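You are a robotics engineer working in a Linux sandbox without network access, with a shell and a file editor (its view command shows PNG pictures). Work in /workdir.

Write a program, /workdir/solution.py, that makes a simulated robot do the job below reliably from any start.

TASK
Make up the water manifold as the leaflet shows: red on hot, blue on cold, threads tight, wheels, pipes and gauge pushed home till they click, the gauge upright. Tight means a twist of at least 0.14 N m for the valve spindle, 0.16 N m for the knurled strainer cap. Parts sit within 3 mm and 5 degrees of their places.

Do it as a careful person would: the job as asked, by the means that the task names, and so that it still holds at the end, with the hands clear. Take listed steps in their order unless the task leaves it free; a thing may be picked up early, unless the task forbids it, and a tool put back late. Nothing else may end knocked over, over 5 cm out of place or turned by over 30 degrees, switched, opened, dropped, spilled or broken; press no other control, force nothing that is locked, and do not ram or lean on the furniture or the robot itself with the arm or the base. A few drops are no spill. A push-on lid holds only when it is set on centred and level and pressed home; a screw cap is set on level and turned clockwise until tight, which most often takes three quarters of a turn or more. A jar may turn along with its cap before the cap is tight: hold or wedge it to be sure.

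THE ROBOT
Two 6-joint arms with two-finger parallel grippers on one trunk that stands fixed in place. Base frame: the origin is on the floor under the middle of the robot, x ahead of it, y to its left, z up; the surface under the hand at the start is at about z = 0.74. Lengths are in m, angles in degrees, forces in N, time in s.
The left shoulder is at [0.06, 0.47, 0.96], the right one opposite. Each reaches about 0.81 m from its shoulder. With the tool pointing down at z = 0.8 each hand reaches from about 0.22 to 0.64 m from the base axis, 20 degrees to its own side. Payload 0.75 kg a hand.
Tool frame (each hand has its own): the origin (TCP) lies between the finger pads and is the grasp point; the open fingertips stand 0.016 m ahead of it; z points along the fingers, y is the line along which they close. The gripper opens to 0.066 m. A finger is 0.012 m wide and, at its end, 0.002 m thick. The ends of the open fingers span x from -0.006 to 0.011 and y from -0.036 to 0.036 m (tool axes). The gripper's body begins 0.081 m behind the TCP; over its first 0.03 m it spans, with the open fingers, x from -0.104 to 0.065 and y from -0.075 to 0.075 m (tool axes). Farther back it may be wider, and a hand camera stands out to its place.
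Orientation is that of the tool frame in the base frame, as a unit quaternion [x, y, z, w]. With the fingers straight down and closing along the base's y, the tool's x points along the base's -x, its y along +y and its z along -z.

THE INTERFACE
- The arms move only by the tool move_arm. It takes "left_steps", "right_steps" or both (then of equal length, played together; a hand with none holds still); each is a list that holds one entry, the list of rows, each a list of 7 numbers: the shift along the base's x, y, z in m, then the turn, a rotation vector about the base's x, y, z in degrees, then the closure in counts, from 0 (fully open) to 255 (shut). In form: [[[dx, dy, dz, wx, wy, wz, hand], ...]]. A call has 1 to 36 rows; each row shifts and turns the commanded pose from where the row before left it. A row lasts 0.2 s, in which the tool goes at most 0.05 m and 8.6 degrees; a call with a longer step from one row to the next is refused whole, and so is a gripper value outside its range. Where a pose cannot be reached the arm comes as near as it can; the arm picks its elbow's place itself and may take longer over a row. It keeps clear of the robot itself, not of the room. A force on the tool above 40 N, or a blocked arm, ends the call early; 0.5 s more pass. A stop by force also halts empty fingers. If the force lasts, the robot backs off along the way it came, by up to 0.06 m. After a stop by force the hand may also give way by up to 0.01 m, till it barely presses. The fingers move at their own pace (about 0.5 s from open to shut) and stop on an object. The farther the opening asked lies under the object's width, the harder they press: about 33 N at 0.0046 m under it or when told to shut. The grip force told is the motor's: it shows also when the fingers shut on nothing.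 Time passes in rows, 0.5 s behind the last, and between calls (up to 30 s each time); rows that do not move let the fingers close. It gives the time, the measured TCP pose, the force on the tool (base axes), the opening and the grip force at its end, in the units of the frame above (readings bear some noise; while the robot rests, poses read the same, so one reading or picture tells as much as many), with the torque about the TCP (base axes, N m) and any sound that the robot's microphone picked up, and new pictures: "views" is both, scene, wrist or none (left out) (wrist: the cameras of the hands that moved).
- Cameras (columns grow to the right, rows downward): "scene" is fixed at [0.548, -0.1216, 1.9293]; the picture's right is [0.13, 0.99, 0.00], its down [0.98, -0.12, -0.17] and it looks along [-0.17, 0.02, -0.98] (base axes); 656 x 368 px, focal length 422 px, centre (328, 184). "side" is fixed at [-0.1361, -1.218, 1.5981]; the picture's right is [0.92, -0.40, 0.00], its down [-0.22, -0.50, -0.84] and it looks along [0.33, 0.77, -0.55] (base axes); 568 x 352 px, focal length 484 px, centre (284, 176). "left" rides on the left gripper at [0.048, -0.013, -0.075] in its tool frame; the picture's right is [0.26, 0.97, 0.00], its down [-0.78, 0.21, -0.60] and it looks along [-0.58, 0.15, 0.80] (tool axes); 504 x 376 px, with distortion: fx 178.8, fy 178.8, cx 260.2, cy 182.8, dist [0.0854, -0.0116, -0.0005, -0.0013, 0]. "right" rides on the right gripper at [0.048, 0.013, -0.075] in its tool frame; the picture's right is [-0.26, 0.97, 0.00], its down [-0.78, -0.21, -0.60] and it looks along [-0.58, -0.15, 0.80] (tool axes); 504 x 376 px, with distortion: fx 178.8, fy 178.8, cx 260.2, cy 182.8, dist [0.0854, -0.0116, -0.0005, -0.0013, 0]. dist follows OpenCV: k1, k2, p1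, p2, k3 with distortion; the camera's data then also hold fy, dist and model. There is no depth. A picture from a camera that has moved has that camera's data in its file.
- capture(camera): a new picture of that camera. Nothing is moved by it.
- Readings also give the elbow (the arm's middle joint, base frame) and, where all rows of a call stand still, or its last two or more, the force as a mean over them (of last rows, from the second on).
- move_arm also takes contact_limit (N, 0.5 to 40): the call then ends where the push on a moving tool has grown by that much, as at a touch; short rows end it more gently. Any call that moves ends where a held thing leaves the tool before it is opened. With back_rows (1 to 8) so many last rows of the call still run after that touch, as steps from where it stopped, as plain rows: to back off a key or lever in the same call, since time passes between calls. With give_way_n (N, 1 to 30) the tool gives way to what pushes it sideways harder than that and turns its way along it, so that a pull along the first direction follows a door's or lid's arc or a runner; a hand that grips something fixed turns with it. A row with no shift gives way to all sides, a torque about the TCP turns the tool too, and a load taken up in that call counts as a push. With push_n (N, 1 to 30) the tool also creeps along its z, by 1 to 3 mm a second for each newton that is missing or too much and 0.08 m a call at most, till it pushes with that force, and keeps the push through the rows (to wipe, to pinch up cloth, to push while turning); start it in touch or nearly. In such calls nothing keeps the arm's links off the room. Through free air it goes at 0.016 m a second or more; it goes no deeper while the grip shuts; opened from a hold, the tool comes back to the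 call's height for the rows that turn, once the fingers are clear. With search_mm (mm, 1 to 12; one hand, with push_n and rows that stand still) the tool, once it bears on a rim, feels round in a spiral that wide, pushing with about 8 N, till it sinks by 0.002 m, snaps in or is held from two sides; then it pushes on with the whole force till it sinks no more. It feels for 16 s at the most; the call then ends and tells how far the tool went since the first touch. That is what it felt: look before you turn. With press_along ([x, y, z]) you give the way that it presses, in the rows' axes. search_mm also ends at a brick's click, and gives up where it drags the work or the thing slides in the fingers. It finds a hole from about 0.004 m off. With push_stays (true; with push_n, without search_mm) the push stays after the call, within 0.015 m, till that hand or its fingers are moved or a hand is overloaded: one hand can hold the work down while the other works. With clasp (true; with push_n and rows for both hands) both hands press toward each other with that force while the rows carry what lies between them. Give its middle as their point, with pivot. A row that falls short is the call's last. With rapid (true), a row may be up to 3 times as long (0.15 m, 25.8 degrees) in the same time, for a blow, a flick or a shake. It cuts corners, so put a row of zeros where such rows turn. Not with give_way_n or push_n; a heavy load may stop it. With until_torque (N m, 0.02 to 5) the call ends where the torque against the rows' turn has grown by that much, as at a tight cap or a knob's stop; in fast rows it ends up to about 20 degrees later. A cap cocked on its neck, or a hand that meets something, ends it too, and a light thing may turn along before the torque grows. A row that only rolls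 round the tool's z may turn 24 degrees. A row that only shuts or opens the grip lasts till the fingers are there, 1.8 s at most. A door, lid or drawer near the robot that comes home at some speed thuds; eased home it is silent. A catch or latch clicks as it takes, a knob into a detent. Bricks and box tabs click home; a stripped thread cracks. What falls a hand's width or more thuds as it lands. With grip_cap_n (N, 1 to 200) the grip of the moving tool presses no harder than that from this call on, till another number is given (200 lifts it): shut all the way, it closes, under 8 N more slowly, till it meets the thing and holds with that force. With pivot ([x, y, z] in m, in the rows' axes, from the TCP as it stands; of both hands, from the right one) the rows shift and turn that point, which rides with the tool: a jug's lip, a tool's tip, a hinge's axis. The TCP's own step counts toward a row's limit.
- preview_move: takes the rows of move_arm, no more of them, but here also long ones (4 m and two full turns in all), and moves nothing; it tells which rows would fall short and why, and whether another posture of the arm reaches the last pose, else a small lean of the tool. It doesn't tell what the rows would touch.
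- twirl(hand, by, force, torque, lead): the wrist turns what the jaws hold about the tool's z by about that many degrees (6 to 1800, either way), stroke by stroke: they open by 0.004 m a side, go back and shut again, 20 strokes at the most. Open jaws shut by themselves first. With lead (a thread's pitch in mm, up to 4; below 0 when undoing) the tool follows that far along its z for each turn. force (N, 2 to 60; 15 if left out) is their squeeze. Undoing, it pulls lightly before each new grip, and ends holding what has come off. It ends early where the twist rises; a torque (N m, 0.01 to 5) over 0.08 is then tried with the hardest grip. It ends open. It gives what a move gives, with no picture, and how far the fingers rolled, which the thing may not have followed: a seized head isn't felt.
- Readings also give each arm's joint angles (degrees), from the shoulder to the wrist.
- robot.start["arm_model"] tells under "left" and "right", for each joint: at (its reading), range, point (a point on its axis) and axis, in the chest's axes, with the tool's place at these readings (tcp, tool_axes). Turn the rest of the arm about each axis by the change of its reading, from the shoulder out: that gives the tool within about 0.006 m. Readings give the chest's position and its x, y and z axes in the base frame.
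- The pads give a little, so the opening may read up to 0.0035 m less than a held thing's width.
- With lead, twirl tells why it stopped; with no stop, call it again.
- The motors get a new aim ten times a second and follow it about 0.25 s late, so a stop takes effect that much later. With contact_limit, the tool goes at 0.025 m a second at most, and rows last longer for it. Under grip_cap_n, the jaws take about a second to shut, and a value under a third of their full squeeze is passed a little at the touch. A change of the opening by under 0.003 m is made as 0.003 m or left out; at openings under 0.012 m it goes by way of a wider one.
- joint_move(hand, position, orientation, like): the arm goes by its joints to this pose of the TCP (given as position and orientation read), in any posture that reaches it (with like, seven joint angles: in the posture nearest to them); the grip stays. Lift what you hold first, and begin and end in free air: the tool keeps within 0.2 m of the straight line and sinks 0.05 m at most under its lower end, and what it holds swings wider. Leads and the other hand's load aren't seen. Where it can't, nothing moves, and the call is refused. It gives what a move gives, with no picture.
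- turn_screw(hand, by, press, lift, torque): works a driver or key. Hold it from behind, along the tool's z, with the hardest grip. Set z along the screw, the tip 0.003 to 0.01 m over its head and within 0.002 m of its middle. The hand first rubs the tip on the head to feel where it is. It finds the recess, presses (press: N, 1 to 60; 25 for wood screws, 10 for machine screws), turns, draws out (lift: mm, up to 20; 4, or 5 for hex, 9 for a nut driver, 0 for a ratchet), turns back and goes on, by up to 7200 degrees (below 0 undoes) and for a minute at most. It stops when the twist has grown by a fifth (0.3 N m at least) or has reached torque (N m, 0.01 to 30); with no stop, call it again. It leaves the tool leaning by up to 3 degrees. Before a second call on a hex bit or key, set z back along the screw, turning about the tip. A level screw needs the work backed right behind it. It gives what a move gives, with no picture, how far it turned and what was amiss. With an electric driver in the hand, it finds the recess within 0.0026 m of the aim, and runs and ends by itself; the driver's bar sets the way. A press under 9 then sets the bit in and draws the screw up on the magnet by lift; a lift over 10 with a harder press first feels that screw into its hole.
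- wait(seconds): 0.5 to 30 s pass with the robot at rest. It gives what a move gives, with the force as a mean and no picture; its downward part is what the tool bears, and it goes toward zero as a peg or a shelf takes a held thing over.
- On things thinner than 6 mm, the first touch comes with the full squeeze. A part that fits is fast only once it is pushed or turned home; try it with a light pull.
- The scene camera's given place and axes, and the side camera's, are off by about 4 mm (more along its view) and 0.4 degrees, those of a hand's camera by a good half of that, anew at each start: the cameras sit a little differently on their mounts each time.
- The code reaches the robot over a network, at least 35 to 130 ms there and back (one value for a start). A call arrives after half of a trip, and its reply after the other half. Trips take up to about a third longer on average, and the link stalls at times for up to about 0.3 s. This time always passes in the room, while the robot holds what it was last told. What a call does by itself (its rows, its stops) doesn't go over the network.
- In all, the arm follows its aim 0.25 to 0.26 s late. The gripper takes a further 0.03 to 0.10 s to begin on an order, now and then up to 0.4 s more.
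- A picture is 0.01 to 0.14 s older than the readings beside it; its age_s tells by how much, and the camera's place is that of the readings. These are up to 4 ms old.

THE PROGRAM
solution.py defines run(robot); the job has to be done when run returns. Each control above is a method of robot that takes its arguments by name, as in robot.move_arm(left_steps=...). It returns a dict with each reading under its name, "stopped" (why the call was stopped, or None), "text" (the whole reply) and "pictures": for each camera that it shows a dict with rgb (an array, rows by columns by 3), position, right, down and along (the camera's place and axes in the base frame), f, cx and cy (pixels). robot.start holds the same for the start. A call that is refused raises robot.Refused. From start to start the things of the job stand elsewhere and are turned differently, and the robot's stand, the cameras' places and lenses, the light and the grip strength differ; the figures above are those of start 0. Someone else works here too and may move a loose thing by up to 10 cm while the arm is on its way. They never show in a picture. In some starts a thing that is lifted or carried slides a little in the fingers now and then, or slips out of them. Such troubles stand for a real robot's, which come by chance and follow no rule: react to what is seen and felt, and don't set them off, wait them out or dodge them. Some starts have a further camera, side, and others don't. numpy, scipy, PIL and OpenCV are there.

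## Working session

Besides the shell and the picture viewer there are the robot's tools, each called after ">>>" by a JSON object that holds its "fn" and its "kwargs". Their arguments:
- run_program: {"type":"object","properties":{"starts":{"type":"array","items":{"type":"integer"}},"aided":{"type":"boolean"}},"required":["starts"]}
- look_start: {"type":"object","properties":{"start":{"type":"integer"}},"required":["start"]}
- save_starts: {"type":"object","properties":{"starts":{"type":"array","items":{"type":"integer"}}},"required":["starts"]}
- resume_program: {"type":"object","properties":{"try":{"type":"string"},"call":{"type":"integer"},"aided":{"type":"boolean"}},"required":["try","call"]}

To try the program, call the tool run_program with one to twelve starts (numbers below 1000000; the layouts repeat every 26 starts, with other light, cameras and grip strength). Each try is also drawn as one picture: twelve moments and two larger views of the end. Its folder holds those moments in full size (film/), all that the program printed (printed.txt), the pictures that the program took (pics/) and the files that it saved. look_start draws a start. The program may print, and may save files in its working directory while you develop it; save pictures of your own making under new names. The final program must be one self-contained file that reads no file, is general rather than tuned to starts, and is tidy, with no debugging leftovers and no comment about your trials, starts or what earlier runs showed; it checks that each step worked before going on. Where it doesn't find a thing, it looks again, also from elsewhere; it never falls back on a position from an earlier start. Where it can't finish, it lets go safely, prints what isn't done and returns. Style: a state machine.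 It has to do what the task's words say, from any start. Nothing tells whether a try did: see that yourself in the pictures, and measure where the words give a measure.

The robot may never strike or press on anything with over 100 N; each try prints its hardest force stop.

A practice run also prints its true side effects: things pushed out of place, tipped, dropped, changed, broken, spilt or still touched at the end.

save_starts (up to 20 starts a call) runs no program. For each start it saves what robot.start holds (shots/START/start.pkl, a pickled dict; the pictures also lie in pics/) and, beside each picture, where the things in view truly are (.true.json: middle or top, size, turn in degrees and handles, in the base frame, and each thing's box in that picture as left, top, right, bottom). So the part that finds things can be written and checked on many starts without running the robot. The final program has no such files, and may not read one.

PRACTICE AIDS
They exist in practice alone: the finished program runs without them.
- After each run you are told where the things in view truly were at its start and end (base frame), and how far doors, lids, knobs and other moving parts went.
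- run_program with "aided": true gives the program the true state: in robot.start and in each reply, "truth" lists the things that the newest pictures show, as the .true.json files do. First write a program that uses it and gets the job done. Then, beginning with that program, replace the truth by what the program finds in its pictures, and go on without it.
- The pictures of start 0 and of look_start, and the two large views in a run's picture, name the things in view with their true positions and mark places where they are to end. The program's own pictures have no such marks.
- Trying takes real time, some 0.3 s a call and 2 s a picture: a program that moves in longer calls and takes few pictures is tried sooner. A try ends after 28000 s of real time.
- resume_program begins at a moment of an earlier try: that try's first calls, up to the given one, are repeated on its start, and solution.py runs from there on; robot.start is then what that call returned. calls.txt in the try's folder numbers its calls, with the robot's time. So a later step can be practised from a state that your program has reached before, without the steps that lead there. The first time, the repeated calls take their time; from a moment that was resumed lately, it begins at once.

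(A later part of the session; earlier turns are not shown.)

```bash
cd /workdir && cat src/m5_parts.py src/m6_find.py
```

```text
# ---------------------------------------------------------------- the parts and the leaflet's steps

SPINS = np.radians(np.arange(0, 360, 15))
PITCH = 2 * MM
DIAL_UPRIGHT = -90 * DEG


def pad_point(tip=8):
    """The point between the pads, in the tool frame, that lies this many mm from the fingertips."""
    return np.array([2.5, 0, 16 - tip]) * MM


class Hold:
    """Grips at height z of a part: from all round, at these leans from its axis and rolls about the fingers."""

    def __init__(self, z, width, leans, rolls=(0, 180), step=15, tip=8, cost=0.0):
        self.z, self.width = z * MM, width * MM
        lean, roll, azimuth = np.radians(lattice(leans, rolls, np.arange(0, 360, step))).T
        axes = tool_axes(azimuth, lean, roll)
        self.grasps = Pose(Z * self.z - axes @ pad_point(tip), axes)
        self.costs = cost + 1.0 * (roll != roll[0])


class Kind:
    """A sort of part.

    rests: (tilt, height of its middle, period of its yaw) for each way it can lie, the usual one first.
    holds: the first serves to fit it, the others only to move it.
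    entry, home: how deep it goes before it needs a thread or a click, and how deep it ends.
    spins: the turns about its axis that look different.
    """

    def __init__(self, name, shape, rests, holds, entry, home, fixing=None, paint=None, squeeze=200, spins=(0,)):
        self.name, self.shape, self.rests, self.hold = name, shape, rests, holds[0]
        self.entry, self.home, self.fixing, self.squeeze = entry * MM, home * MM, fixing, squeeze
        self.spins = np.radians(spins)
        self.grasps = Pose(np.vstack([h.grasps.p for h in holds]), np.vstack([h.grasps.R for h in holds]))
        self.widths = np.concatenate([np.full(len(h.costs), h.width) for h in holds])
        self.costs = np.concatenate([h.costs for h in holds])
        tints = sorted({s.tint for s in shape.solids if s.tint})
        cores = [np.vstack([s.core() for s in shape.solids if s.tint == tint]) for tint in tints]
        self.patches = [(paint if tint == 'paint' else tint, core[::1 + len(core) // 40])
                        for tint, core in zip(tints, cores)]

    def resting(self, rest, places, yaws):
        return Pose(places + Z * rest[1] * MM, rot_z(yaws) @ rot_x(rest[0] * DEG)) @ Pose(-self.shape.middle)


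ANY_LEAN = range(0, 181, 10)
SPINDLES = Kind('spindle', SPINDLE, [(90, 12, 360), (0, 23, 60)],
                [Hold(20, 25, range(15, 66, 5)), Hold(20, 25, ANY_LEAN),
                 Hold(38.5, 6.8, range(50, 131, 5), step=5, tip=6, cost=2),
                 Hold(23, 45.5, (82, 90, 98), (90, 270), step=2.5, tip=4, cost=2),
                 Hold(23, 46.5, (75,), (90, 270), step=2.5, tip=2, cost=2)],
                6, 12.5, 'thread', spins=(0, -15, 15, 30))
WHEELS = {paint: Kind(f'{paint} wheel', WHEEL, [(0, 11, 45), (90, 18, 360)],
                      [Hold(13, 36.5, range(15, 56, 5)), Hold(13, 36.5, ANY_LEAN),
                       Hold(15, 36.5, range(0, 66, 5), step=7.5, tip=6, cost=1)],
                      9, 12.5, 'click', paint, spins=(0, -15, 15))
          for paint in ('red', 'blue')}
STRAINERS = Kind('strainer', STRAINER, [(0, 27.5, 0), (90, 11.5, 360)],
                 [Hold(48, 22, range(15, 51, 5)), Hold(40, 22, ANY_LEAN)], 33, 39.7, squeeze=20)
CAPS = Kind('cap', CAP, [(0, 13, 0), (90, 19.7, 360)],
            [Hold(17, 38.5, range(15, 51, 5)), Hold(13, 38.5, ANY_LEAN)], 9.5, 14.7, 'thread')
GAUGES = Kind('gauge', GAUGE, [(0, 22.5, 0), (90, 24.8, 360), (180, 22.5, 0)],
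              [Hold(36, 48.6, range(15, 56, 5)), Hold(36, 48.6, ANY_LEAN, step=7.5)], 9, 14, 'click')
PIPES = {paint: Kind(f'{paint} pipe', PIPE, [(90, 12, 360)],
                     [Hold(94, 20, range(55, 91, 5), (180,)), Hold(94, 20, range(50, 141, 10)),
                      Hold(50, 15, range(40, 141, 10), tip=6, cost=1)], 14, 18, 'click', paint)
         for paint in ('red', 'blue')}
STEM_TOP, STRAINER_PROUD = 111.5, 104.5
COLLAR = {SPINDLES: 25.5 * MM, CAPS: 17 * MM, GAUGES: 36 * MM}


class Job:
    """One part to be fitted. Its seat is the mouth that the part goes into, in the manifold's frame."""

    def __init__(self, name, kind, mouth, axes=np.eye(3), after=None):
        self.name, self.kind, self.after = name, kind, after
        self.seat = Pose(np.array(mouth) * MM, axes)
        self.pose = None
        self.locked = self.done = False
        self.effort = 0

    def at(self, depth, spin=0.0):
        return self.seat @ Pose(-Z * np.asarray(depth)[..., None], rot_z(spin))


def leaflet_jobs(manifold):
    """The leaflet's steps. Within a step the middle of the bench comes first, so the hands work over bare seats."""
    valves = sorted(zip(range(1, 5), VALVE_Y, ('red', 'red', 'blue', 'blue')),
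                    key=lambda valve: abs(manifold.apply(Y * valve[1] * MM)[1]))
    spindles = [Job(f'spindle {n}', SPINDLES, (0, y, BOSS_TOP)) for n, y, _ in valves]
    wheels = [Job(f'{paint} wheel {n}', WHEELS[paint], (0, y, STEM_TOP), after=spindle)
              for (n, y, paint), spindle in zip(valves, spindles)]
    strainer = Job('strainer', STRAINERS, (0, STRAINER_Y, STRAINER_TOP))
    cap = Job('strainer cap', CAPS, (0, STRAINER_Y, STRAINER_PROUD), after=strainer)
    gauge = Job('gauge', GAUGES, (0, GAUGE_Y, BOSS_TOP))
    pipes = [Job(f'{paint} pipe {n}', PIPES[paint], (OUTLET_X, y, BAR_Z), TOWARD_ROBOT) for n, y, paint in valves]
    return spindles + wheels + [strainer, cap, gauge] + pipes


class Part:
    """A loose part. It is sure once a hand's camera has seen it from near."""

    def __init__(self, kind, pose, score, sure):
        self.kind, self.pose, self.score, self.sure = kind, pose, score, sure
        self.looked_from = []

    @property
    def middle(self):
        return self.pose.apply(self.kind.shape.middle)


class Bench:
    """What is known to stand on the bench."""

    def __init__(self, calibration):
        self.calibration = calibration
        self.jobs = leaflet_jobs(calibration.manifold)
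        self.board = None
        self.leaflet, self.rack, self.loose = [], [], []

    @property
    def manifold(self):
        return self.calibration.manifold

    def assembly(self, without=None):
        fitted = [(job.kind.shape, self.manifold @ job.pose) for job in self.jobs if job.pose and job is not without]
        return [(MANIFOLD, self.manifold)] + fitted

    def things(self, without=None):
        loose = [(part.kind.shape, part.pose) for part in self.loose if part is not without]
        board = [(BOARD, self.board)] if self.board else []
        return self.assembly(without) + self.leaflet + self.rack + board + loose

    def dropped(self, places):
        """The places, brought down onto the table, the board or the manifold's plate."""
        height = np.zeros(places.shape[:-1])
        for pose, shape in ((self.manifold, MANIFOLD), (self.board, BOARD)):
            if pose:
                base, xy = shape.solids[0], pose.local(places)[..., :2]
                height[((xy > base.outline.min(0)) & (xy < base.outline.max(0))).all(-1)] = base.z1
        return places * [1, 1, 0] + Z * (TABLE_Z + height)[..., None]

    def wanted(self):
        return Counter(job.kind for job in self.jobs if not job.pose)

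    def missing(self):
        """The kinds of which fewer parts are surely found than are still to be fitted."""
        return self.wanted() - Counter(part.kind for part in self.loose if part.sure)

    def note(self, found):
        """Enters newly seen parts in place of what was known to lie there, unless that is the surer."""
        for part in found:
            rivals = [old for old in self.loose if norm((old.middle - part.middle)[:2]) < 20 * MM]
            if part.sure or not any(old.sure or old.score > part.score for old in rivals):
                part.looked_from = [eye for old in rivals for eye in old.looked_from]
                self.loose = [old for old in self.loose if old not in rivals] + [part]
# ---------------------------------------------------------------- finding things

UNKNOWN = 0.5
SURE, NEAR, FAR = 0.45, 0.24, 0.33


def ramp(x, low, high):
    return np.clip((x - low) / (high - low), 0, 1)


def cover(view, clouds, grow=0):
    """The pixels covered by the convex bodies that these clouds of points outline."""
    mask = np.zeros(view.rgb.shape[:2], np.uint8)
    for points in clouds:
        points = points[view.pose.local(points)[:, 2] > 8 * MM]
        if len(points) > 2:
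            cv2.fillConvexPoly(mask, cv2.convexHull(np.round(view.project(points)).astype(np.int32)), 1)
    return cv2.dilate(mask, disc(grow)) > 0


def clouds_of(solids, pose):
    return [pose.apply(solid.corners(4)) for solid in solids]


def bench_places(cell):
    return lattice(*(np.arange(low, high, cell) for low, high in zip(BENCH_LOW, BENCH_HIGH)), [TABLE_Z])


def tint_maps(view):
    """How much each pixel looks like each material, judged against the colour of the bench's wood."""
    red, green, blue = cv2.split(np.log(cv2.GaussianBlur(view.image, (0, 0), 0.6) + 8))
    places = bench_places(6 * MM)
    columns, rows = (np.unique(view.project(places[view.shows(places)]) // 4, axis=0).astype(int) * 4).T
    u, v = (c - np.median(c[rows, columns]) if len(rows) else c for c in (red - green, blue - green))
    maps = {'red': ramp(u, 0.2, 0.4) * ramp(v, -0.4, -0.2), 'blue': ramp(v, 0.38, 0.55),
            'brass': ramp(-u - v, 0.05, 0.15) * ramp(-v, -0.3, -0.15)}
    maps['steel'] = ramp(0.86 * v - 0.5 * u, 0.07, 0.2) * (1 - np.maximum.reduce(list(maps.values())))
    return maps


class Search:
    """Looks for loose parts in one view: by their colours first, then by their edges."""

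    def __init__(self, view, bench):
        self.view, self.bench, self.others = view, bench, bench.assembly()
        self.edges, self.tints = edge_maps(view, 1.0), tint_maps(view)
        known = clouds_of(MANIFOLD.solids[1:], bench.manifold)
        for shape, pose in self.others[1:] + bench.leaflet:
            known += clouds_of(shape.solids, pose)
        if view.tool:
            known += [view.tool.apply((FINGER_SKIN + Y * view.opening / 2) * [1, sign, 1]) for sign in (1, -1)]
        hidden = cover(view, known, 1)
        hidden[[0, -1]] = hidden[:, [0, -1]] = True
        self.tints['steel'][cover(view, clouds_of(MANIFOLD.solids[:1], bench.manifold), 1)] = UNKNOWN
        for tint in self.tints.values():
            tint[hidden] = UNKNOWN

    def colour(self, kind, poses):
        shares = [self.view.lookup(self.tints[tint], poses.apply(points)).mean(-1) for tint, points in kind.patches]
        return np.prod(shares, 0) ** (1 / len(shares))

    def seeds(self, kind, rest, places):
        """The few poses at these places whose colours match best, and stand out from what is around them."""
        tinted, up = np.maximum.reduce([self.tints[tint] for tint, _ in kind.patches]), Z * rest[1] * MM
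        places = places[self.view.lookup(cv2.dilate(tinted, disc(4)), places + up) > UNKNOWN + 0.1]
        yaws = np.radians(np.arange(0, 360 if rest[0] == 90 else 1, 10 if kind.shape is PIPE else 20))
        scores = np.array([self.colour(kind, kind.resting(rest, places, yaw)) for yaw in yaws])
        halo = raised(polygon(12, np.abs(kind.shape.corners[:, 0]).max() + 14 * MM), 0)
        around = self.view.lookup(tinted, (places + up)[:, None] + halo).mean(1)
        rank, found = (scores.max(0) > UNKNOWN + 0.03) * (scores.max(0) - 0.7 * around), []
        while len(rank) and rank.max() > 0.2 and len(found) < (10 if kind.shape is SPINDLE else 5):
            k = rank.argmax()
            found.append(kind.resting(rest, places[k], yaws[scores[:, k].argmax()]))
            rank[np.linalg.norm(places - places[k], axis=1) < 0.02] = 0
        return found

    def refine(self, kind, pose, reach, turns):
        """The part that matches best within that reach of the pose and at these turns from it."""
        view, shape, middle = self.view, kind.shape, pose.apply(kind.shape.middle)
        distance = norm(middle - view.pose.p)
        steps = np.linspace(-reach, reach, 2 * int(reach * view.focal[0] / distance) + 3)
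        poses = [pose.turned(rot_z(turn * DEG), middle) for turn in turns]
        found = Part(kind, pose, 0.0, False)
        for start in likeliest(view, self.edges, shape, poses, lattice(steps, steps, [0]), self.others,
                               lambda moved: 0.5 * self.colour(kind, moved), 2 + len(poses) // 9):
            doubt = doubt_of([3, 3, 1.5 if shape is PIPE else 0.7], [0.7, 0.7, 6])
            fit = fit_edges([view], shape, start, doubt, (2, 1.5, 1, 1), self.others)
            share = min(1.0, fit.count / (0.6 * len(shape.edges(start.local(view.pose.p)))))
            score = fit.score * np.sqrt(self.colour(kind, fit.pose) * share)
            if score > found.score:
                found = Part(kind, fit.pose, float(score), score > SURE and distance < NEAR)
        return found

    def turns(self, kind, pose):
        if abs(pose.axis[2]) > 0.7:
            return kind.spins / DEG
        if kind.shape is PIPE:
            return [-5, 0, 5, 175, 180, 185]
        return range(0, 360, 20 if self.view.tool else 30)

    def plain(self, part):
        """Whether the part would show well in this view."""
        others = self.others + [(other.kind.shape, other.pose) for other in self.bench.loose
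                                if other.sure and other is not part]
        points = part.pose.apply(np.vstack([points for _, points in part.kind.patches]))
        return norm(part.middle - self.view.pose.p) < NEAR and self.view.shows(points, others).mean() > 0.8

    def parts(self, kinds, least, tumbled):
        places, known = bench_places(4 * MM), [part for part in self.bench.loose if part.kind in kinds]
        if self.view.tool:
            places = places[np.linalg.norm(places - self.view.pose.p, axis=1) < FAR]
            known = [part for part in known if norm(part.middle - self.view.pose.p) < FAR]
        places = self.bench.dropped(places[self.view.framed(places)])
        seeds = [(part.kind, part.pose) for part in known]
        for kind in kinds:
            for rest in kind.rests if tumbled else kind.rests[:1]:
                seeds += [(kind, seed) for seed in self.seeds(kind, rest, places)]
        found = [self.refine(kind, seed, 6 * MM, self.turns(kind, seed)) for kind, seed in seeds]
        kept, taken = [], np.zeros(self.view.rgb.shape[:2], bool)
        for part in sorted(found, key=lambda p: -p.score):
            own = cover(self.view, clouds_of(part.kind.shape.solids, part.pose))
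            if part.score > least and own.any() and taken[own].mean() < 0.45:
                kept.append(part)
                taken |= own
        return kept


def find_board(view, manifold):
    """The drilled board's pose from the overhead picture: its dark holes first, then its edges."""
    places = bench_places(3 * MM)
    holes = places[:, None] + np.array([s.frame.p + Z * s.z1 for s in BOARD.solids[1:]]) @ manifold.R.T
    grey = cv2.blur(cv2.cvtColor(view.rgb, cv2.COLOR_RGB2GRAY), (3, 3))
    darkness = view.lookup(1 - grey / (cv2.medianBlur(grey, 15) + 1.0), holes)
    pose = Pose(places[np.clip(darkness, 0, 0.4).sum(1).argmax()], manifold.R)
    fit = fit_edges([view], BOARD, pose, doubt_of([5, 5, 0.1], [0.1, 0.1, 2]))
    return fit.pose if fit.score > 0.2 else None


def find_leaflet(view, manifold):
    """A wedge that holds the leaflet, which stands behind the manifold and leans away from it."""
    plan = Plan(view, TABLE_Z, (manifold.p[0] + 0.05, BENCH_LOW[1] + 0.1), (1.0, BENCH_HIGH[1]), 3 * MM)
    paper = plan.view_of(tint_maps(view)['steel']) > 0.3
    paper = cv2.morphologyEx(paper.astype(np.uint8), cv2.MORPH_OPEN, disc(2))
    paper = cv2.morphologyEx(cv2.morphologyEx(paper, cv2.MORPH_CLOSE, disc(3)), cv2.MORPH_OPEN, disc(11))
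    for sheet in sorted(plan.blobs(paper > 0, 0.008), key=lambda blob: norm(blob.mean(0) - manifold.p))[:1]:
        hull = sheet[ConvexHull(sheet[:, :2]).vertices]
        sides = np.roll(hull, -1, 0) - hull
        foot = sides[np.argmax(-sides[:, 1] * (np.abs(sides[:, 0]) < 0.6 * np.abs(sides[:, 1])))]
        axes = rot_z(heading(foot) + np.pi / 2)
        low, high = (hull @ axes).min(0), (hull @ axes).max(0)
        wedge = Solid(0, (high[1] - low[1]) / MM, np.array([[0., 0], [130, -265], [200, 0]]), axes=ALONG_BAR)
        return [(Shape([wedge], 500), Pose(axes @ low, axes))]
    return []


def find_held(view, kind, expected, others):
    """The fit of a part in the fingers, where it may have slid or pivoted."""
    tool, shape, maps = view.tool, kind.shape, edge_maps(view, 1.2)
    pad = tool.apply(pad_point())
    poses = [(expected @ Pose(R=rot_z(spin))).turned(to_matrix(tool.R[:, 1] * pivot * DEG), pad)
             for spin in kind.spins for pivot in range(-30, 31, 6)]
    shifts = lattice(np.arange(-12, 13, 1.5), [0], np.arange(-12, 13, 1.5)) * MM @ tool.R.T
    starts = likeliest(view, maps, shape, poses, shifts, others,
                       lambda moved: -5 * np.linalg.norm(moved.p - expected.p, axis=1))
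    doubt = doubt_of([2, 2, 2], [3, 4, 3], tool.R)
    kept = fit_edges([view], shape, expected, doubt, (3, 2, 1.5, 1, 1, 1), others)
    slid = max((fit_edges([view], shape, start, doubt, (2, 1.5, 1, 1), others) for start in starts),
               key=lambda fit: fit.score, default=kept)
    return slid if slid.score > kept.score + 0.06 else kept


def find_seated(view, job, manifold, others):
    """The fit of the job's part in its seat, at whatever depth it stands."""
    kind, seat = job.kind, manifold @ job.seat
    poses = [manifold @ job.pose @ Pose(R=rot_z(spin)) for spin in kind.spins]
    shifts = np.arange(-8, 8.1, 1)[:, None] * MM * seat.axis
    starts = likeliest(view, edge_maps(view, 1.0), kind.shape, poses, shifts, others, lambda moved: 0)
    doubt = doubt_of([1, 1, 3], [1.5, 1.5, 6], seat.R)
    return max((fit_edges([view], kind.shape, start, doubt, (2, 1.5, 1, 1), others) for start in starts),
               key=lambda fit: fit.score, default=Fit(None))


def dial_marks():
    """Points on the needle, and on all that is printed on the dial, in the gauge's frame."""
    rays = np.array([[np.cos(a), np.sin(a)] for a in np.radians([225, 157.5, 90, 22.5, -45])])
    needle = np.arange(2, 17)[:, None] * rays[0]
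    ticks = np.vstack([r * rays for r in (17.5, 18.2, 19, 19.7, 20.4)])
    figures = np.vstack([11.7 * rays + shift for shift in polygon(4, 1.2)] + [lattice(range(-5, 6, 2), [-14])])
    return raised(needle, 45.1) * MM, raised(np.vstack([needle, ticks, figures]), 45.1) * MM


def read_dial(view, pose):
    """The gauge's pose, spun about its axis till the print on its dial matches; None if that is not clear."""
    needle, marks = dial_marks()
    red, green, _ = cv2.split(np.log(cv2.GaussianBlur(view.image, (0, 0), 0.6) + 8))
    tries = lattice(np.arange(0, 360, 1.0), *[np.arange(-1.5, 1.6, 0.5)] * 2, [0])
    poses = pose @ Pose(tries[:, 1:] * MM, rot_z(tries[:, 0] * DEG))
    face = pose.apply(raised(np.vstack([polygon(24, r) for r in (6, 10, 14, 18)]), 45.1) * MM)
    if view.shows(face).mean() < 0.8:
        return None
    white = np.percentile(view.sample(view.project(face)[None], green), 70)
    ink, redness = np.clip(white - green, 0, 0.35), red - green
    scores = (view.sample(view.project(poses.apply(marks)), ink).mean(1)
              + 0.5 * view.sample(view.project(poses.apply(needle)), redness).mean(1))
    best = scores.argmax()
    rival = scores[np.abs(wrap(tries[:, 0] - tries[best, 0], 360)) > 15].max()
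    if scores[best] - rival < 0.2 * (scores[best] - np.median(scores)):
        return None
    return Pose(pose.p, poses.R[best])
```

```bash
cd /workdir && cat src/m7_plan.py src/m8_hands.py
```

```text
# ---------------------------------------------------------------- planning

HAND_CAMERA = np.array([48, 0, -75]) * MM
CLEAR_SIGHT = unit([-0.3, 0, 1])
STAGE = np.array([0.34, 0, TABLE_Z])
STAND = Shape([Solid(0, 830, rectangle(-200, 205, -620, 620))] + [Solid(0, 1000, 75, (60, y, 0)) for y in (-470, 470)],
              500)


class Terrain:
    """The height of whatever stands on the bench, grown by several margins to tell clearances quickly."""

    CELL, LOW, SIZE = 2 * MM, np.array([0.0, -0.9]), np.array([500, 900])
    MARGINS = np.array([0, 2, 4, 8, 14, 24], np.float32) * MM

    def __init__(self, things):
        top = np.full(self.SIZE, TABLE_Z, np.float32)
        for shape, pose in things + [(STAND, Pose())]:
            for solid, planes in zip(shape.solids, shape.planes):
                self.add(top, pose.apply(solid.corners()), planes[:, :3] @ pose.R.T, planes[:, 3], pose.p)
        self.levels = np.stack([cv2.dilate(top, disc(round(m / self.CELL))) for m in self.MARGINS], -1)

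    def cells(self, points):
        return np.clip(np.round((points[..., :2] - self.LOW) / self.CELL).astype(int), 0, self.SIZE - 1)

    def add(self, top, corners, normals, offsets, origin):
        (i0, j0), (i1, j1) = self.cells(corners.min(0)), self.cells(corners.max(0)) + 1
        places = self.LOW + lattice(np.arange(i0, i1), np.arange(j0, j1)) * self.CELL
        slope = np.where(np.abs(normals[:, 2]) < 1e-6, 1e-6, normals[:, 2])
        z = (offsets + 0.4 * MM + normals @ origin - places @ normals[:, :2].T) / slope
        roof, floor = z[:, slope > 0].min(1), z[:, slope < 0].max(1)
        patch = top[i0:i1, j0:j1]
        np.maximum(patch, np.where(roof > floor, roof, 0).reshape(patch.shape), out=patch, casting='unsafe')

    def clearance(self, points):
        cells = self.cells(points)
        above = points[..., 2:].astype(np.float32) - self.levels[cells[..., 0], cells[..., 1]]
        return np.minimum(above, self.MARGINS).max(-1)

    def slack(self, tools, opening):
        """How much more room than they need the fingertips have, and the rest of the hand."""
        points, need = hand_points(opening)
        spare = self.clearance(tools.apply(points)) - need
        tips = points[:, 2] > -8 * MM
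        return spare[..., tips].min(-1), spare[..., ~tips].min(-1)


def strain(q):
    """The cost of a posture: a straight elbow or wrist and joints near their ends make the arm imprecise."""
    q = np.degrees(q)
    room = np.minimum(q - np.degrees(JOINT_MIN), np.degrees(JOINT_MAX) - q).min(-1)
    cost = sum(np.maximum(short, 0) ** 2 for short in (
        (58 - q[..., 2]) / 13, (26 - np.abs(q[..., 4])) / 7, (14 - room) / 4,
        (np.abs(q[..., 4]) - 85) / 10, (np.abs(q[..., 3]) - 100) / 50, (q[..., 2] - 150) / 8))
    bad = np.isnan(cost) | (q[..., 2] < 28) | (np.abs(q[..., 4]) < 9) | (room < 6)
    return np.where(bad, np.inf, cost)


def reach_cost(side, sweeps):
    """For each row of tool poses: the strain of going through them, and the posture to begin in."""
    q = postures(side, sweeps)
    jump = np.abs(np.diff(q, axis=-3)).max((-3, -1), initial=0)
    cost = np.where(jump < 45 * DEG, strain(q).max(-2), np.inf)
    return cost.min(-1), np.where(cost[..., :1] <= cost[..., 1:], q[..., 0, 0, :], q[..., 0, 1, :])


def room_cost(terrain, sweeps, opening):
    """For each row of tool poses: the cost of how near the hand comes to things."""
    cost = []
    for i in range(0, len(sweeps.p), 100):
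        tips, rest = (np.maximum(spare.min(1), 0) for spare in terrain.slack(sweeps[i:i + 100], opening))
        cost.append(np.where(tips * rest > 0, 2 * np.exp(-tips / (2 * MM)) + 6 * np.exp(-rest / (5 * MM)), np.inf))
    return np.concatenate(cost + [np.zeros(0)])


def sweep_cost(side, sweeps, terrain, opening):
    cost, q = reach_cost(side, sweeps)
    possible = np.isfinite(cost)
    cost[possible] += room_cost(terrain, sweeps[possible], opening)
    return cost, q


def slant_cost(tools):
    """The cost of a hand that leans far, or has one finger lower than the other."""
    lean, tilt = angle_between(tools.axis, -Z) / DEG, np.arcsin(np.minimum(np.abs(tools.R[..., 2, 1]), 1)) / DEG
    return np.where((lean < 72) & (tilt < 51), (np.maximum(lean - 35, 0) / 20) ** 2 + (tilt / 25) ** 2, np.inf)


def way_back(tools):
    """The way up that keeps a gripped thing midway between the fingers."""
    across = tools.R[..., 1]
    return unit(Z - across * across[..., 2:])


def approach(tools, heights=(0.06, 0.025, 0)):
    return stack([tools.shifted(way_back(tools) * height) for height in heights], tools.p.ndim - 1)


def widened(width, margin):
    return min(width + margin, MAX_OPENING)


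class Choice:
    """A planned use of one arm: its cost, the posture to begin in, and what else belongs to it."""

    def __init__(self, cost=np.inf, side=None, q=None, **details):
        self.cost, self.side, self.q = float(cost), side, q
        self.__dict__.update(details)

    def __bool__(self):
        return bool(np.isfinite(self.cost))


def cheapest(choices):
    return min(choices, key=lambda choice: choice.cost, default=Choice())


def pick_costs(side, kind, pose, terrain, count=None):
    """For each of a kind's grips on a part at this pose: the cost, the posture and the opening to come in with."""
    tools, widths = pose @ kind.grasps[:count], kind.widths[:count]
    cost, q = reach_cost(side, approach(tools))
    cost += slant_cost(tools) + kind.costs[:count]
    room, openings = np.full(len(cost), np.inf), np.zeros(len(cost))
    for width in np.unique(widths):
        for margin, extra in ((18 * MM, 0), (9 * MM, 2)):
            k = np.flatnonzero((widths == width) & np.isfinite(cost) & (room > 2 + extra))
            tried = room_cost(terrain, approach(tools[k], (0.025, 0)), widened(width, margin)) + extra
            openings[k[tried < room[k]]] = widened(width, margin)
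            room[k] = np.minimum(room[k], tried)
    return cost + room, q, openings


def seating_costs(side, job, manifold, terrain, grasps):
    """For each grip and each spin of the part: the cost of taking it into its seat, and the posture above it."""
    kind = job.kind
    depths = np.array([-0.03, 0, kind.home if kind.fixing == 'click' else kind.entry + 2 * MM])
    sweeps = manifold @ job.at(depths, SPINS[:, None]) @ grasps[:, None, None]
    flat = Pose(sweeps.p.reshape(-1, 3, 3), sweeps.R.reshape(-1, 3, 3, 3))
    cost, q = sweep_cost(side, flat, terrain, widened(kind.hold.width, 12 * MM))
    return (cost + slant_cost(flat[:, 0])).reshape(-1, len(SPINS)), q.reshape(-1, len(SPINS), 6)


def spin_costs(kind):
    askew = np.abs(wrap(SPINS - DIAL_UPRIGHT))
    return (2 * (askew > 0.01) + askew) * (kind is GAUGES)


def fitting_costs(side, job, manifold, terrain):
    """The cost of fitting the part with each of the grips that serve for that."""
    n = len(SPINS)
    table = seating_costs(side, job, manifold, terrain, job.kind.hold.grasps[::n])[0]
    return 1.5 * (table[:, (np.arange(n)[:, None] + np.arange(n)) % n] + spin_costs(job.kind)).min(2).ravel()


def plan_direct(kind, pose, terrain, fitting):
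    """The best grip that takes a part from this pose into its seat."""
    choices = []
    for side in SIDES:
        cost, q, openings = pick_costs(side, kind, pose, terrain, len(fitting[side]))
        k = (cost + fitting[side]).argmin()
        choices.append(Choice(cost[k] + fitting[side][k], side, q[k], grip=k, opening=openings[k], direct=True))
    return cheapest(choices)


def staging_poses(kind, terrain, fitting, tumbled):
    """Ways to lay a part on a free spot within both arms' reach, and the cost of fitting it from there."""
    spots = STAGE + lattice(np.arange(-0.04, 0.1, 0.02), np.arange(-0.24, 0.25, 0.02), [0])
    size = np.linalg.norm(kind.shape.corners - kind.shape.middle, axis=1).max()
    rings = np.arange(0, size + 0.05, 0.01)
    around = spots[:, None, None] + np.array([raised(polygon(32, r), 2 * MM) for r in rings])
    free = np.minimum.accumulate(terrain.clearance(around).min(2) > 1 * MM, axis=1).sum(1) - len(rings)
    rank, chosen = np.linalg.norm(spots - STAGE, axis=1) - 0.08 * free, []
    for _ in range(6):
        chosen.append(spots[rank.argmin()])
        rank[np.linalg.norm(spots - chosen[-1], axis=1) < 0.05] += 0.2
    rests = kind.rests if tumbled else kind.rests[:1]
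    poses = [kind.resting(rest, np.repeat(chosen, len(SPINS), 0), np.tile(SPINS, len(chosen))) for rest in rests]
    poses = Pose(np.vstack([pose.p for pose in poses]), np.vstack([pose.R for pose in poses]))
    onward = np.full(len(poses.p), 40.0)
    for side in SIDES:
        grips = np.flatnonzero(np.isfinite(fitting[side]))
        tools = poses[:, None] @ kind.grasps[grips]
        cost = reach_cost(side, tools[:, :, None])[0] + slant_cost(tools) + kind.costs[grips] + fitting[side][grips]
        onward = np.minimum(onward, cost.min(1, initial=np.inf))
    return poses, onward + np.tile(np.repeat(0.2 * np.arange(len(chosen)), len(SPINS)), len(rests))


def plan_laying(side, kind, grasp, width, terrain, fitting, staging):
    """The best pose to lay a held part in."""
    poses, onward = staging
    tools = poses.shifted(Z * 1.5 * MM) @ grasp
    cost, q = sweep_cost(side, approach(tools, (0.05, 0)), terrain, widened(width, 12 * MM))
    cost += slant_cost(tools)
    order = [k for k in np.argsort(cost + onward)[:5] if np.isfinite(cost[k])]
    return cheapest(Choice(cost[k] + min(40, plan_direct(kind, poses[k], terrain, fitting).cost), side, q[k],
                           pose=poses[k]) for k in order)


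def is_tumbled(kind, pose):
    return abs(angle_between(pose.axis, Z) / DEG - kind.rests[0][0]) > 30


def plan_relay(kind, pose, terrain, fitting):
    """The best grip that takes a part from this pose to one from which it can be fitted."""
    staging = poses, onward = staging_poses(kind, terrain, fitting, is_tumbled(kind, pose))
    rough = []
    for side in SIDES:
        cost, q, openings = pick_costs(side, kind, pose, terrain)
        for k in np.argsort(cost)[:min(60, np.isfinite(cost).sum())]:
            tools = poses @ kind.grasps[k]
            laying = (reach_cost(side, tools[:, None])[0] + slant_cost(tools) + onward).min()
            rough.append(Choice(cost[k] + laying, side, q[k], grip=k, opening=openings[k], direct=False, pick=cost[k]))
    best = sorted(filter(None, rough), key=lambda choice: choice.cost)[:3]
    for choice in best:
        grasp, width = kind.grasps[choice.grip], kind.widths[choice.grip]
        choice.cost = 3 + choice.pick + plan_laying(choice.side, kind, grasp, width, terrain, fitting, staging).cost
    return cheapest(best)


def plan_fetch(bench, job, fitting):
    """Which loose part to take for the job, and how: straight to its seat, or first to a better place."""
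    parts = [(part, Terrain(bench.things(part))) for part in bench.loose if part.kind is job.kind]
    choices = []
    for planner in (plan_direct, plan_relay):
        if cheapest(choices).cost > 9:
            for part, terrain in parts:
                choices.append(planner(job.kind, part.pose, terrain, fitting))
                choices[-1].part = part
    return cheapest(choices)


def stroke_tools(centre, azimuths, lean, roll):
    axes = tool_axes(azimuths, lean, roll)
    return Pose(centre - axes @ pad_point(), axes)


def plan_strokes(centre, width, terrain, spans):
    """The best arc for turning what stands upright at the centre; spans are clockwise, in degrees."""
    lean, roll, start = np.radians(lattice(range(0, 61, 5), (0, 180), range(0, 360, 10))).T
    choices = []
    for side in SIDES:
        for span in spans:
            along = np.radians(np.linspace(0, span, int(abs(span) / 20) + 2))
            arcs = stroke_tools(centre, start[:, None] - along, lean[:, None], roll[:, None])
            for margin, extra in ((20 * MM, 0), (13 * MM, 2)):
                cost, q = sweep_cost(side, arcs, terrain, widened(width, margin))
                cost += extra + 2 * (lean / (45 * DEG)) ** 2 + 0.3 * roll + 3 * (1 - span / spans[0])
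                k = cost.argmin()
                choices.append(Choice(cost[k], side, q[k], lean=lean[k], roll=roll[k], start=start[k],
                                      span=span * DEG, opening=widened(width, margin)))
    return cheapest(choices)


def aimed(targets, axes, distances):
    """Tool poses whose camera sees the targets just past the fingertips."""
    return Pose(targets - (axes @ (HAND_CAMERA + distances[:, None] * CLEAR_SIGHT)[..., None])[..., 0], axes)


def plan_view(target, slant, terrain, active, used=()):
    """A posture that shows the target from near, at about this slant from above, and not from a used place."""
    tries = lattice(np.radians(range(0, 360, 15)), np.radians([5, 20, 35, 50, 62]), np.radians([0, 90, 180, 270]),
                    [0.15, 0.18, 0.22])
    tools = aimed(target, tool_axes(*tries.T[:3]), tries[:, 3])
    eyes = tools.apply(HAND_CAMERA[None])[:, 0]
    sight = target + unit(eyes - target)[:, None] * np.arange(0.03, 0.14, 0.005)[:, None]
    taste = ((angle_between(eyes - target, Z) / DEG - slant) / 15) ** 2 + 25 * tries[:, 3]
    taste += 6 * np.exp(-np.maximum(terrain.clearance(sight).min(1), -10 * MM) / (8 * MM))
    for eye in used:
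        taste += 8 * np.exp(-(np.linalg.norm(eyes - eye, axis=1) / 0.08) ** 2)
    choices = []
    for side in SIDES:
        cost, q = reach_cost(side, tools[:, None])
        near = np.argsort(cost + taste)[:200]
        cost = (cost + taste)[near] + room_cost(terrain, tools[near, None].shifted(-Z * 0.015), MAX_OPENING)
        choices.append(Choice(cost.min() + 1.5 * (side != active), side, q[near[cost.argmin()]]))
    return cheapest(choices)


def calibration_postures(side, manifold, terrain, count):
    """Postures as unlike each other as can be that all show the manifold; the first is the plainest."""
    tries = lattice(np.arange(-330, 1, 55) * MM, np.radians(range(-80, 81, 20)), np.radians([10, 25, 40, 55]),
                    np.radians(range(-120, 181, 60)), [0.17, 0.21])
    tools = aimed(manifold.apply(tries[:, :1] * Y + Z * 0.06), tool_axes(*tries.T[1:4]), tries[:, 4])
    cost, q = reach_cost(side, tools[:, None])
    safe = (cost < 3) & (tools.p[:, 2] > TABLE_Z + 0.125) & (tools.p[:, 0] < manifold.p[0] + 0.02)
    safe[safe] = np.isfinite(room_cost(terrain, tools[safe, None].shifted(-Z * 0.035), MAX_OPENING))
    tries, q, cost = tries[safe], q[safe], cost[safe]
    oddness = 10 * np.abs(tries[:, 0] + 0.165) + np.abs(tries[:, 3]) - 10 * tries[:, 4] + cost + np.abs(q[:, 3])
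    chosen = [oddness.argmin()]
    while len(chosen) < count:
        apart = np.linalg.norm((q[:, None] - q[chosen]) * [2, 2, 2, 1, 1.5, 0.5], axis=2).min(1)
        chosen.append((apart - 0.1 * cost).argmax())
    return list(q[chosen])


def parking(side):
    return inverse(side, Pose([0.22, 1.1 * SHOULDER[side][1], 1.03], tool_axes(0, 10 * DEG)), np.zeros(6))


def route(side, start, goal, terrain, opening, load):
    """Stations from one posture to another between which the hand and its load (points) keep clear."""
    lift = np.radians([0, -7, 4, 0, 0, 0])
    points, need = hand_points(opening)
    points, need = np.vstack([points[::2], load]), np.r_[need[::2], np.zeros(len(load))]

    def spare(q):
        return (terrain.clearance(forward(side, q).apply(points)) - need).min(-1)

    ends = spare(np.array([start, goal]))
    best = -np.inf, None
    for up, down in sorted(lattice(range(6), range(6)).tolist(), key=lambda k: sum(k) + 0.1 * abs(k[0] - k[1])):
        stations = [start + up * lift] * bool(up) + [goal + down * lift] * bool(down) + [goal]
        way = np.vstack([np.linspace(a, b, int(np.abs(b - a).max() / (2 * DEG)) + 3)
                         for a, b in zip([start] + stations, stations)])
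        places = forward(side, way).p
        eased = [end - 3 * MM + 0.15 * np.linalg.norm(places - p, axis=1) for end, p in zip(ends, places[[0, -1]])]
        margin = (spare(way) - np.minimum(np.minimum(*eased), 18 * MM)).min()
        if margin >= 0:
            return stations
        best = max(best, (margin, stations), key=lambda b: b[0])
    if best[0] < -12 * MM:
        raise Trouble(f'no free way for the {side} arm')
    return best[1]
# ---------------------------------------------------------------- handling

TURNING_GRIP = {SPINDLES: 16, CAPS: 18, GAUGES: 200}
TIGHT_TWIST = 0.25
CAMMED = 1.2 * MM


class Held:
    """A part between an arm's fingers."""

    def __init__(self, arm, kind, pose):
        self.arm, self.kind, self.width = arm, kind, arm.opening
        self.place = arm.tool.inv() @ pose

    @property
    def pose(self):
        return self.arm.tool @ self.place

    @property
    def gone(self):
        return self.arm.opening < 0.5 * self.width

    def tool_for(self, pose):
        return pose @ self.place.inv()


class Hands:
    """The two arms with their cameras. One works while the other stays parked."""

    def __init__(self, robot):
        self.robot = robot
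        self.arms = {side: Arm(robot, side) for side in SIDES}
        self.arm = self.held = self.bench = None
        self.scene_error = Pose()

    def overhead(self):
        picture = self.robot.capture(camera='scene')['pictures']['scene']
        return View(picture, self.scene_error @ given_pose(picture))

    def look(self):
        picture = self.robot.capture(camera=self.arm.side)['pictures'][self.arm.side]
        return self.bench.calibration.view(self.arm, picture)

    def travel(self, side, q, opening=None):
        if self.arm and self.arm.side != side:
            self.park()
        arm = self.arm = self.arms[side]
        if q is None:
            raise Trouble(f'a pose is out of the reach of the {side} arm')
        load = self.held.place.apply(self.held.kind.shape.corners) if self.held else np.zeros((0, 3))
        terrain = Terrain(self.bench.things())
        for station in route(side, arm.q + arm.offset, q, terrain, max(arm.opening, opening or 0), load):
            arm.swing(station - arm.offset)
        if opening and abs(opening - arm.opening) > 1 * MM:
            arm.grip(opening)

    def park(self):
        if self.arm:
            self.travel(self.arm.side, parking(self.arm.side))
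            self.arm = None

    def view_of(self, target, slant, used):
        """A close view of the target from a place other than the used ones, to which it is added."""
        plan = plan_view(target, slant, Terrain(self.bench.things()), self.arm and self.arm.side, used)
        if not plan:
            return None
        self.travel(plan.side, plan.q, MAX_OPENING)
        view = self.look()
        used.append(view.pose.p)
        return view

    def rise(self, height):
        tool = self.arm.tool
        self.arm.go(tool.shifted(way_back(tool) * height))

    def seize(self, kind, pose, tool, width):
        """Comes down on a part and shuts the fingers on it."""
        arm = self.arm
        arm.arrive(tool, way_back(tool))
        arm.grip(0, grip_cap_n=kind.squeeze)
        if abs(arm.opening - width) > 4.5 * MM:
            raise Trouble(f'the fingers did not close on the {kind.name} as they should')
        self.held = Held(arm, kind, pose)

    def release(self):
        """Stops pressing, opens the fingers and lifts them clear."""
        arm, self.held = self.arm, None
        arm.follow([arm.tool], gain=0)
        arm.grip(widened(arm.opening, 12 * MM))
        self.rise(0.05)

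    def check_hold(self):
        """Looks how the part lies in the fingers now."""
        held, view = self.held, self.look()
        fit = find_held(view, held.kind, held.pose, self.bench.assembly())
        if held.gone or fit.score < 0.3:
            raise Trouble(f'the {held.kind.name} is not seen in the fingers')
        held.place = self.arm.tool.inv() @ fit.pose
        return view

    def align(self, job):
        """The job's seat, and the tool pose that puts the held part straight onto its mouth."""
        held, view = self.held, self.check_hold()
        others = self.bench.assembly(job)[1:] + [(held.kind.shape, held.pose)]
        seat = self.bench.calibration.locate(view, others) @ job.seat
        return seat, held.tool_for(Pose(seat.p, shortest_turn(held.pose.axis, seat.axis) @ held.pose.R))

    def sink(self, mouth, axis, depth, least, most):
        """Presses the held part in from the tool pose at its mouth, harder only while it does not yield."""
        arm, force, clicks = self.arm, least, self.arm.clicks
        reached = (mouth.p - arm.tool.p) @ axis
        while reached < depth and force <= most and arm.clicks == clicks:
            arm.press([mouth.shifted(-axis * (reached + 1.5 * MM))] * 2, -axis * force, self.held.place.p)
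            before, reached = reached, (mouth.p - arm.tool.p) @ axis
            force += 3 * (reached - before < 1.5 * MM)
        return reached

    def straddle(self, job, spans):
        """Sets the open fingers round a seated part, ready to turn it; gives the strokes' plan and centre."""
        collar, bench = Z * COLLAR[job.kind], self.bench
        centre = (bench.manifold @ job.pose).apply(collar)
        plan = plan_strokes(centre, job.kind.hold.width + 1.5 * MM, Terrain(bench.things(job)), spans)
        if not plan:
            raise Trouble(f'there is no room to turn the {job.name}')
        above = stroke_tools(centre + Z * 0.04, plan.start, plan.lean, plan.roll)
        self.travel(plan.side, inverse(plan.side, above, plan.q), plan.opening)
        centre = (bench.calibration.locate(self.look(), bench.assembly()[1:]) @ job.pose).apply(collar)
        self.arm.arrive(stroke_tools(centre, plan.start, plan.lean, plan.roll), Z)
        return plan, centre

    def stroke(self, kind, plan, centre):
        """Grips and turns along the planned arc till the part resists; gives the angle and whether it did."""
        arm, angle = self.arm, 0.0
        arm.grip(0, grip_cap_n=TURNING_GRIP[kind])
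        if abs(arm.opening - kind.hold.width) > 4.5 * MM:
            raise Trouble(f'the fingers did not close on the {kind.name} as they should')
        narrowest = arm.opening
        count = int(np.ceil(abs(plan.span) / (31 * DEG)))
        for angles in np.linspace(0, plan.span, 4 * count + 1)[1:].reshape(count, 4):
            arm.press(list(stroke_tools(centre, plan.start - angles, plan.lean, plan.roll)), -3 * Z, pad_point())
            angle, narrowest = angles[-1], min(narrowest, arm.opening)
            twist = -arm.torque @ arm.tool.axis / np.cos(plan.lean)
            if twist > TIGHT_TWIST or (kind is SPINDLES and arm.opening - narrowest > CAMMED):
                return angle, True
        return angle, False

    def unwind(self, plan, centre, angle):
        """Takes the open fingers back to where the arc begins."""
        angles = np.linspace(angle, 0, int(abs(angle) / (7.5 * DEG)) + 2)[1:]
        self.arm.follow(list(stroke_tools(centre, plan.start - np.r_[angles, 0], plan.lean, plan.roll)))
```

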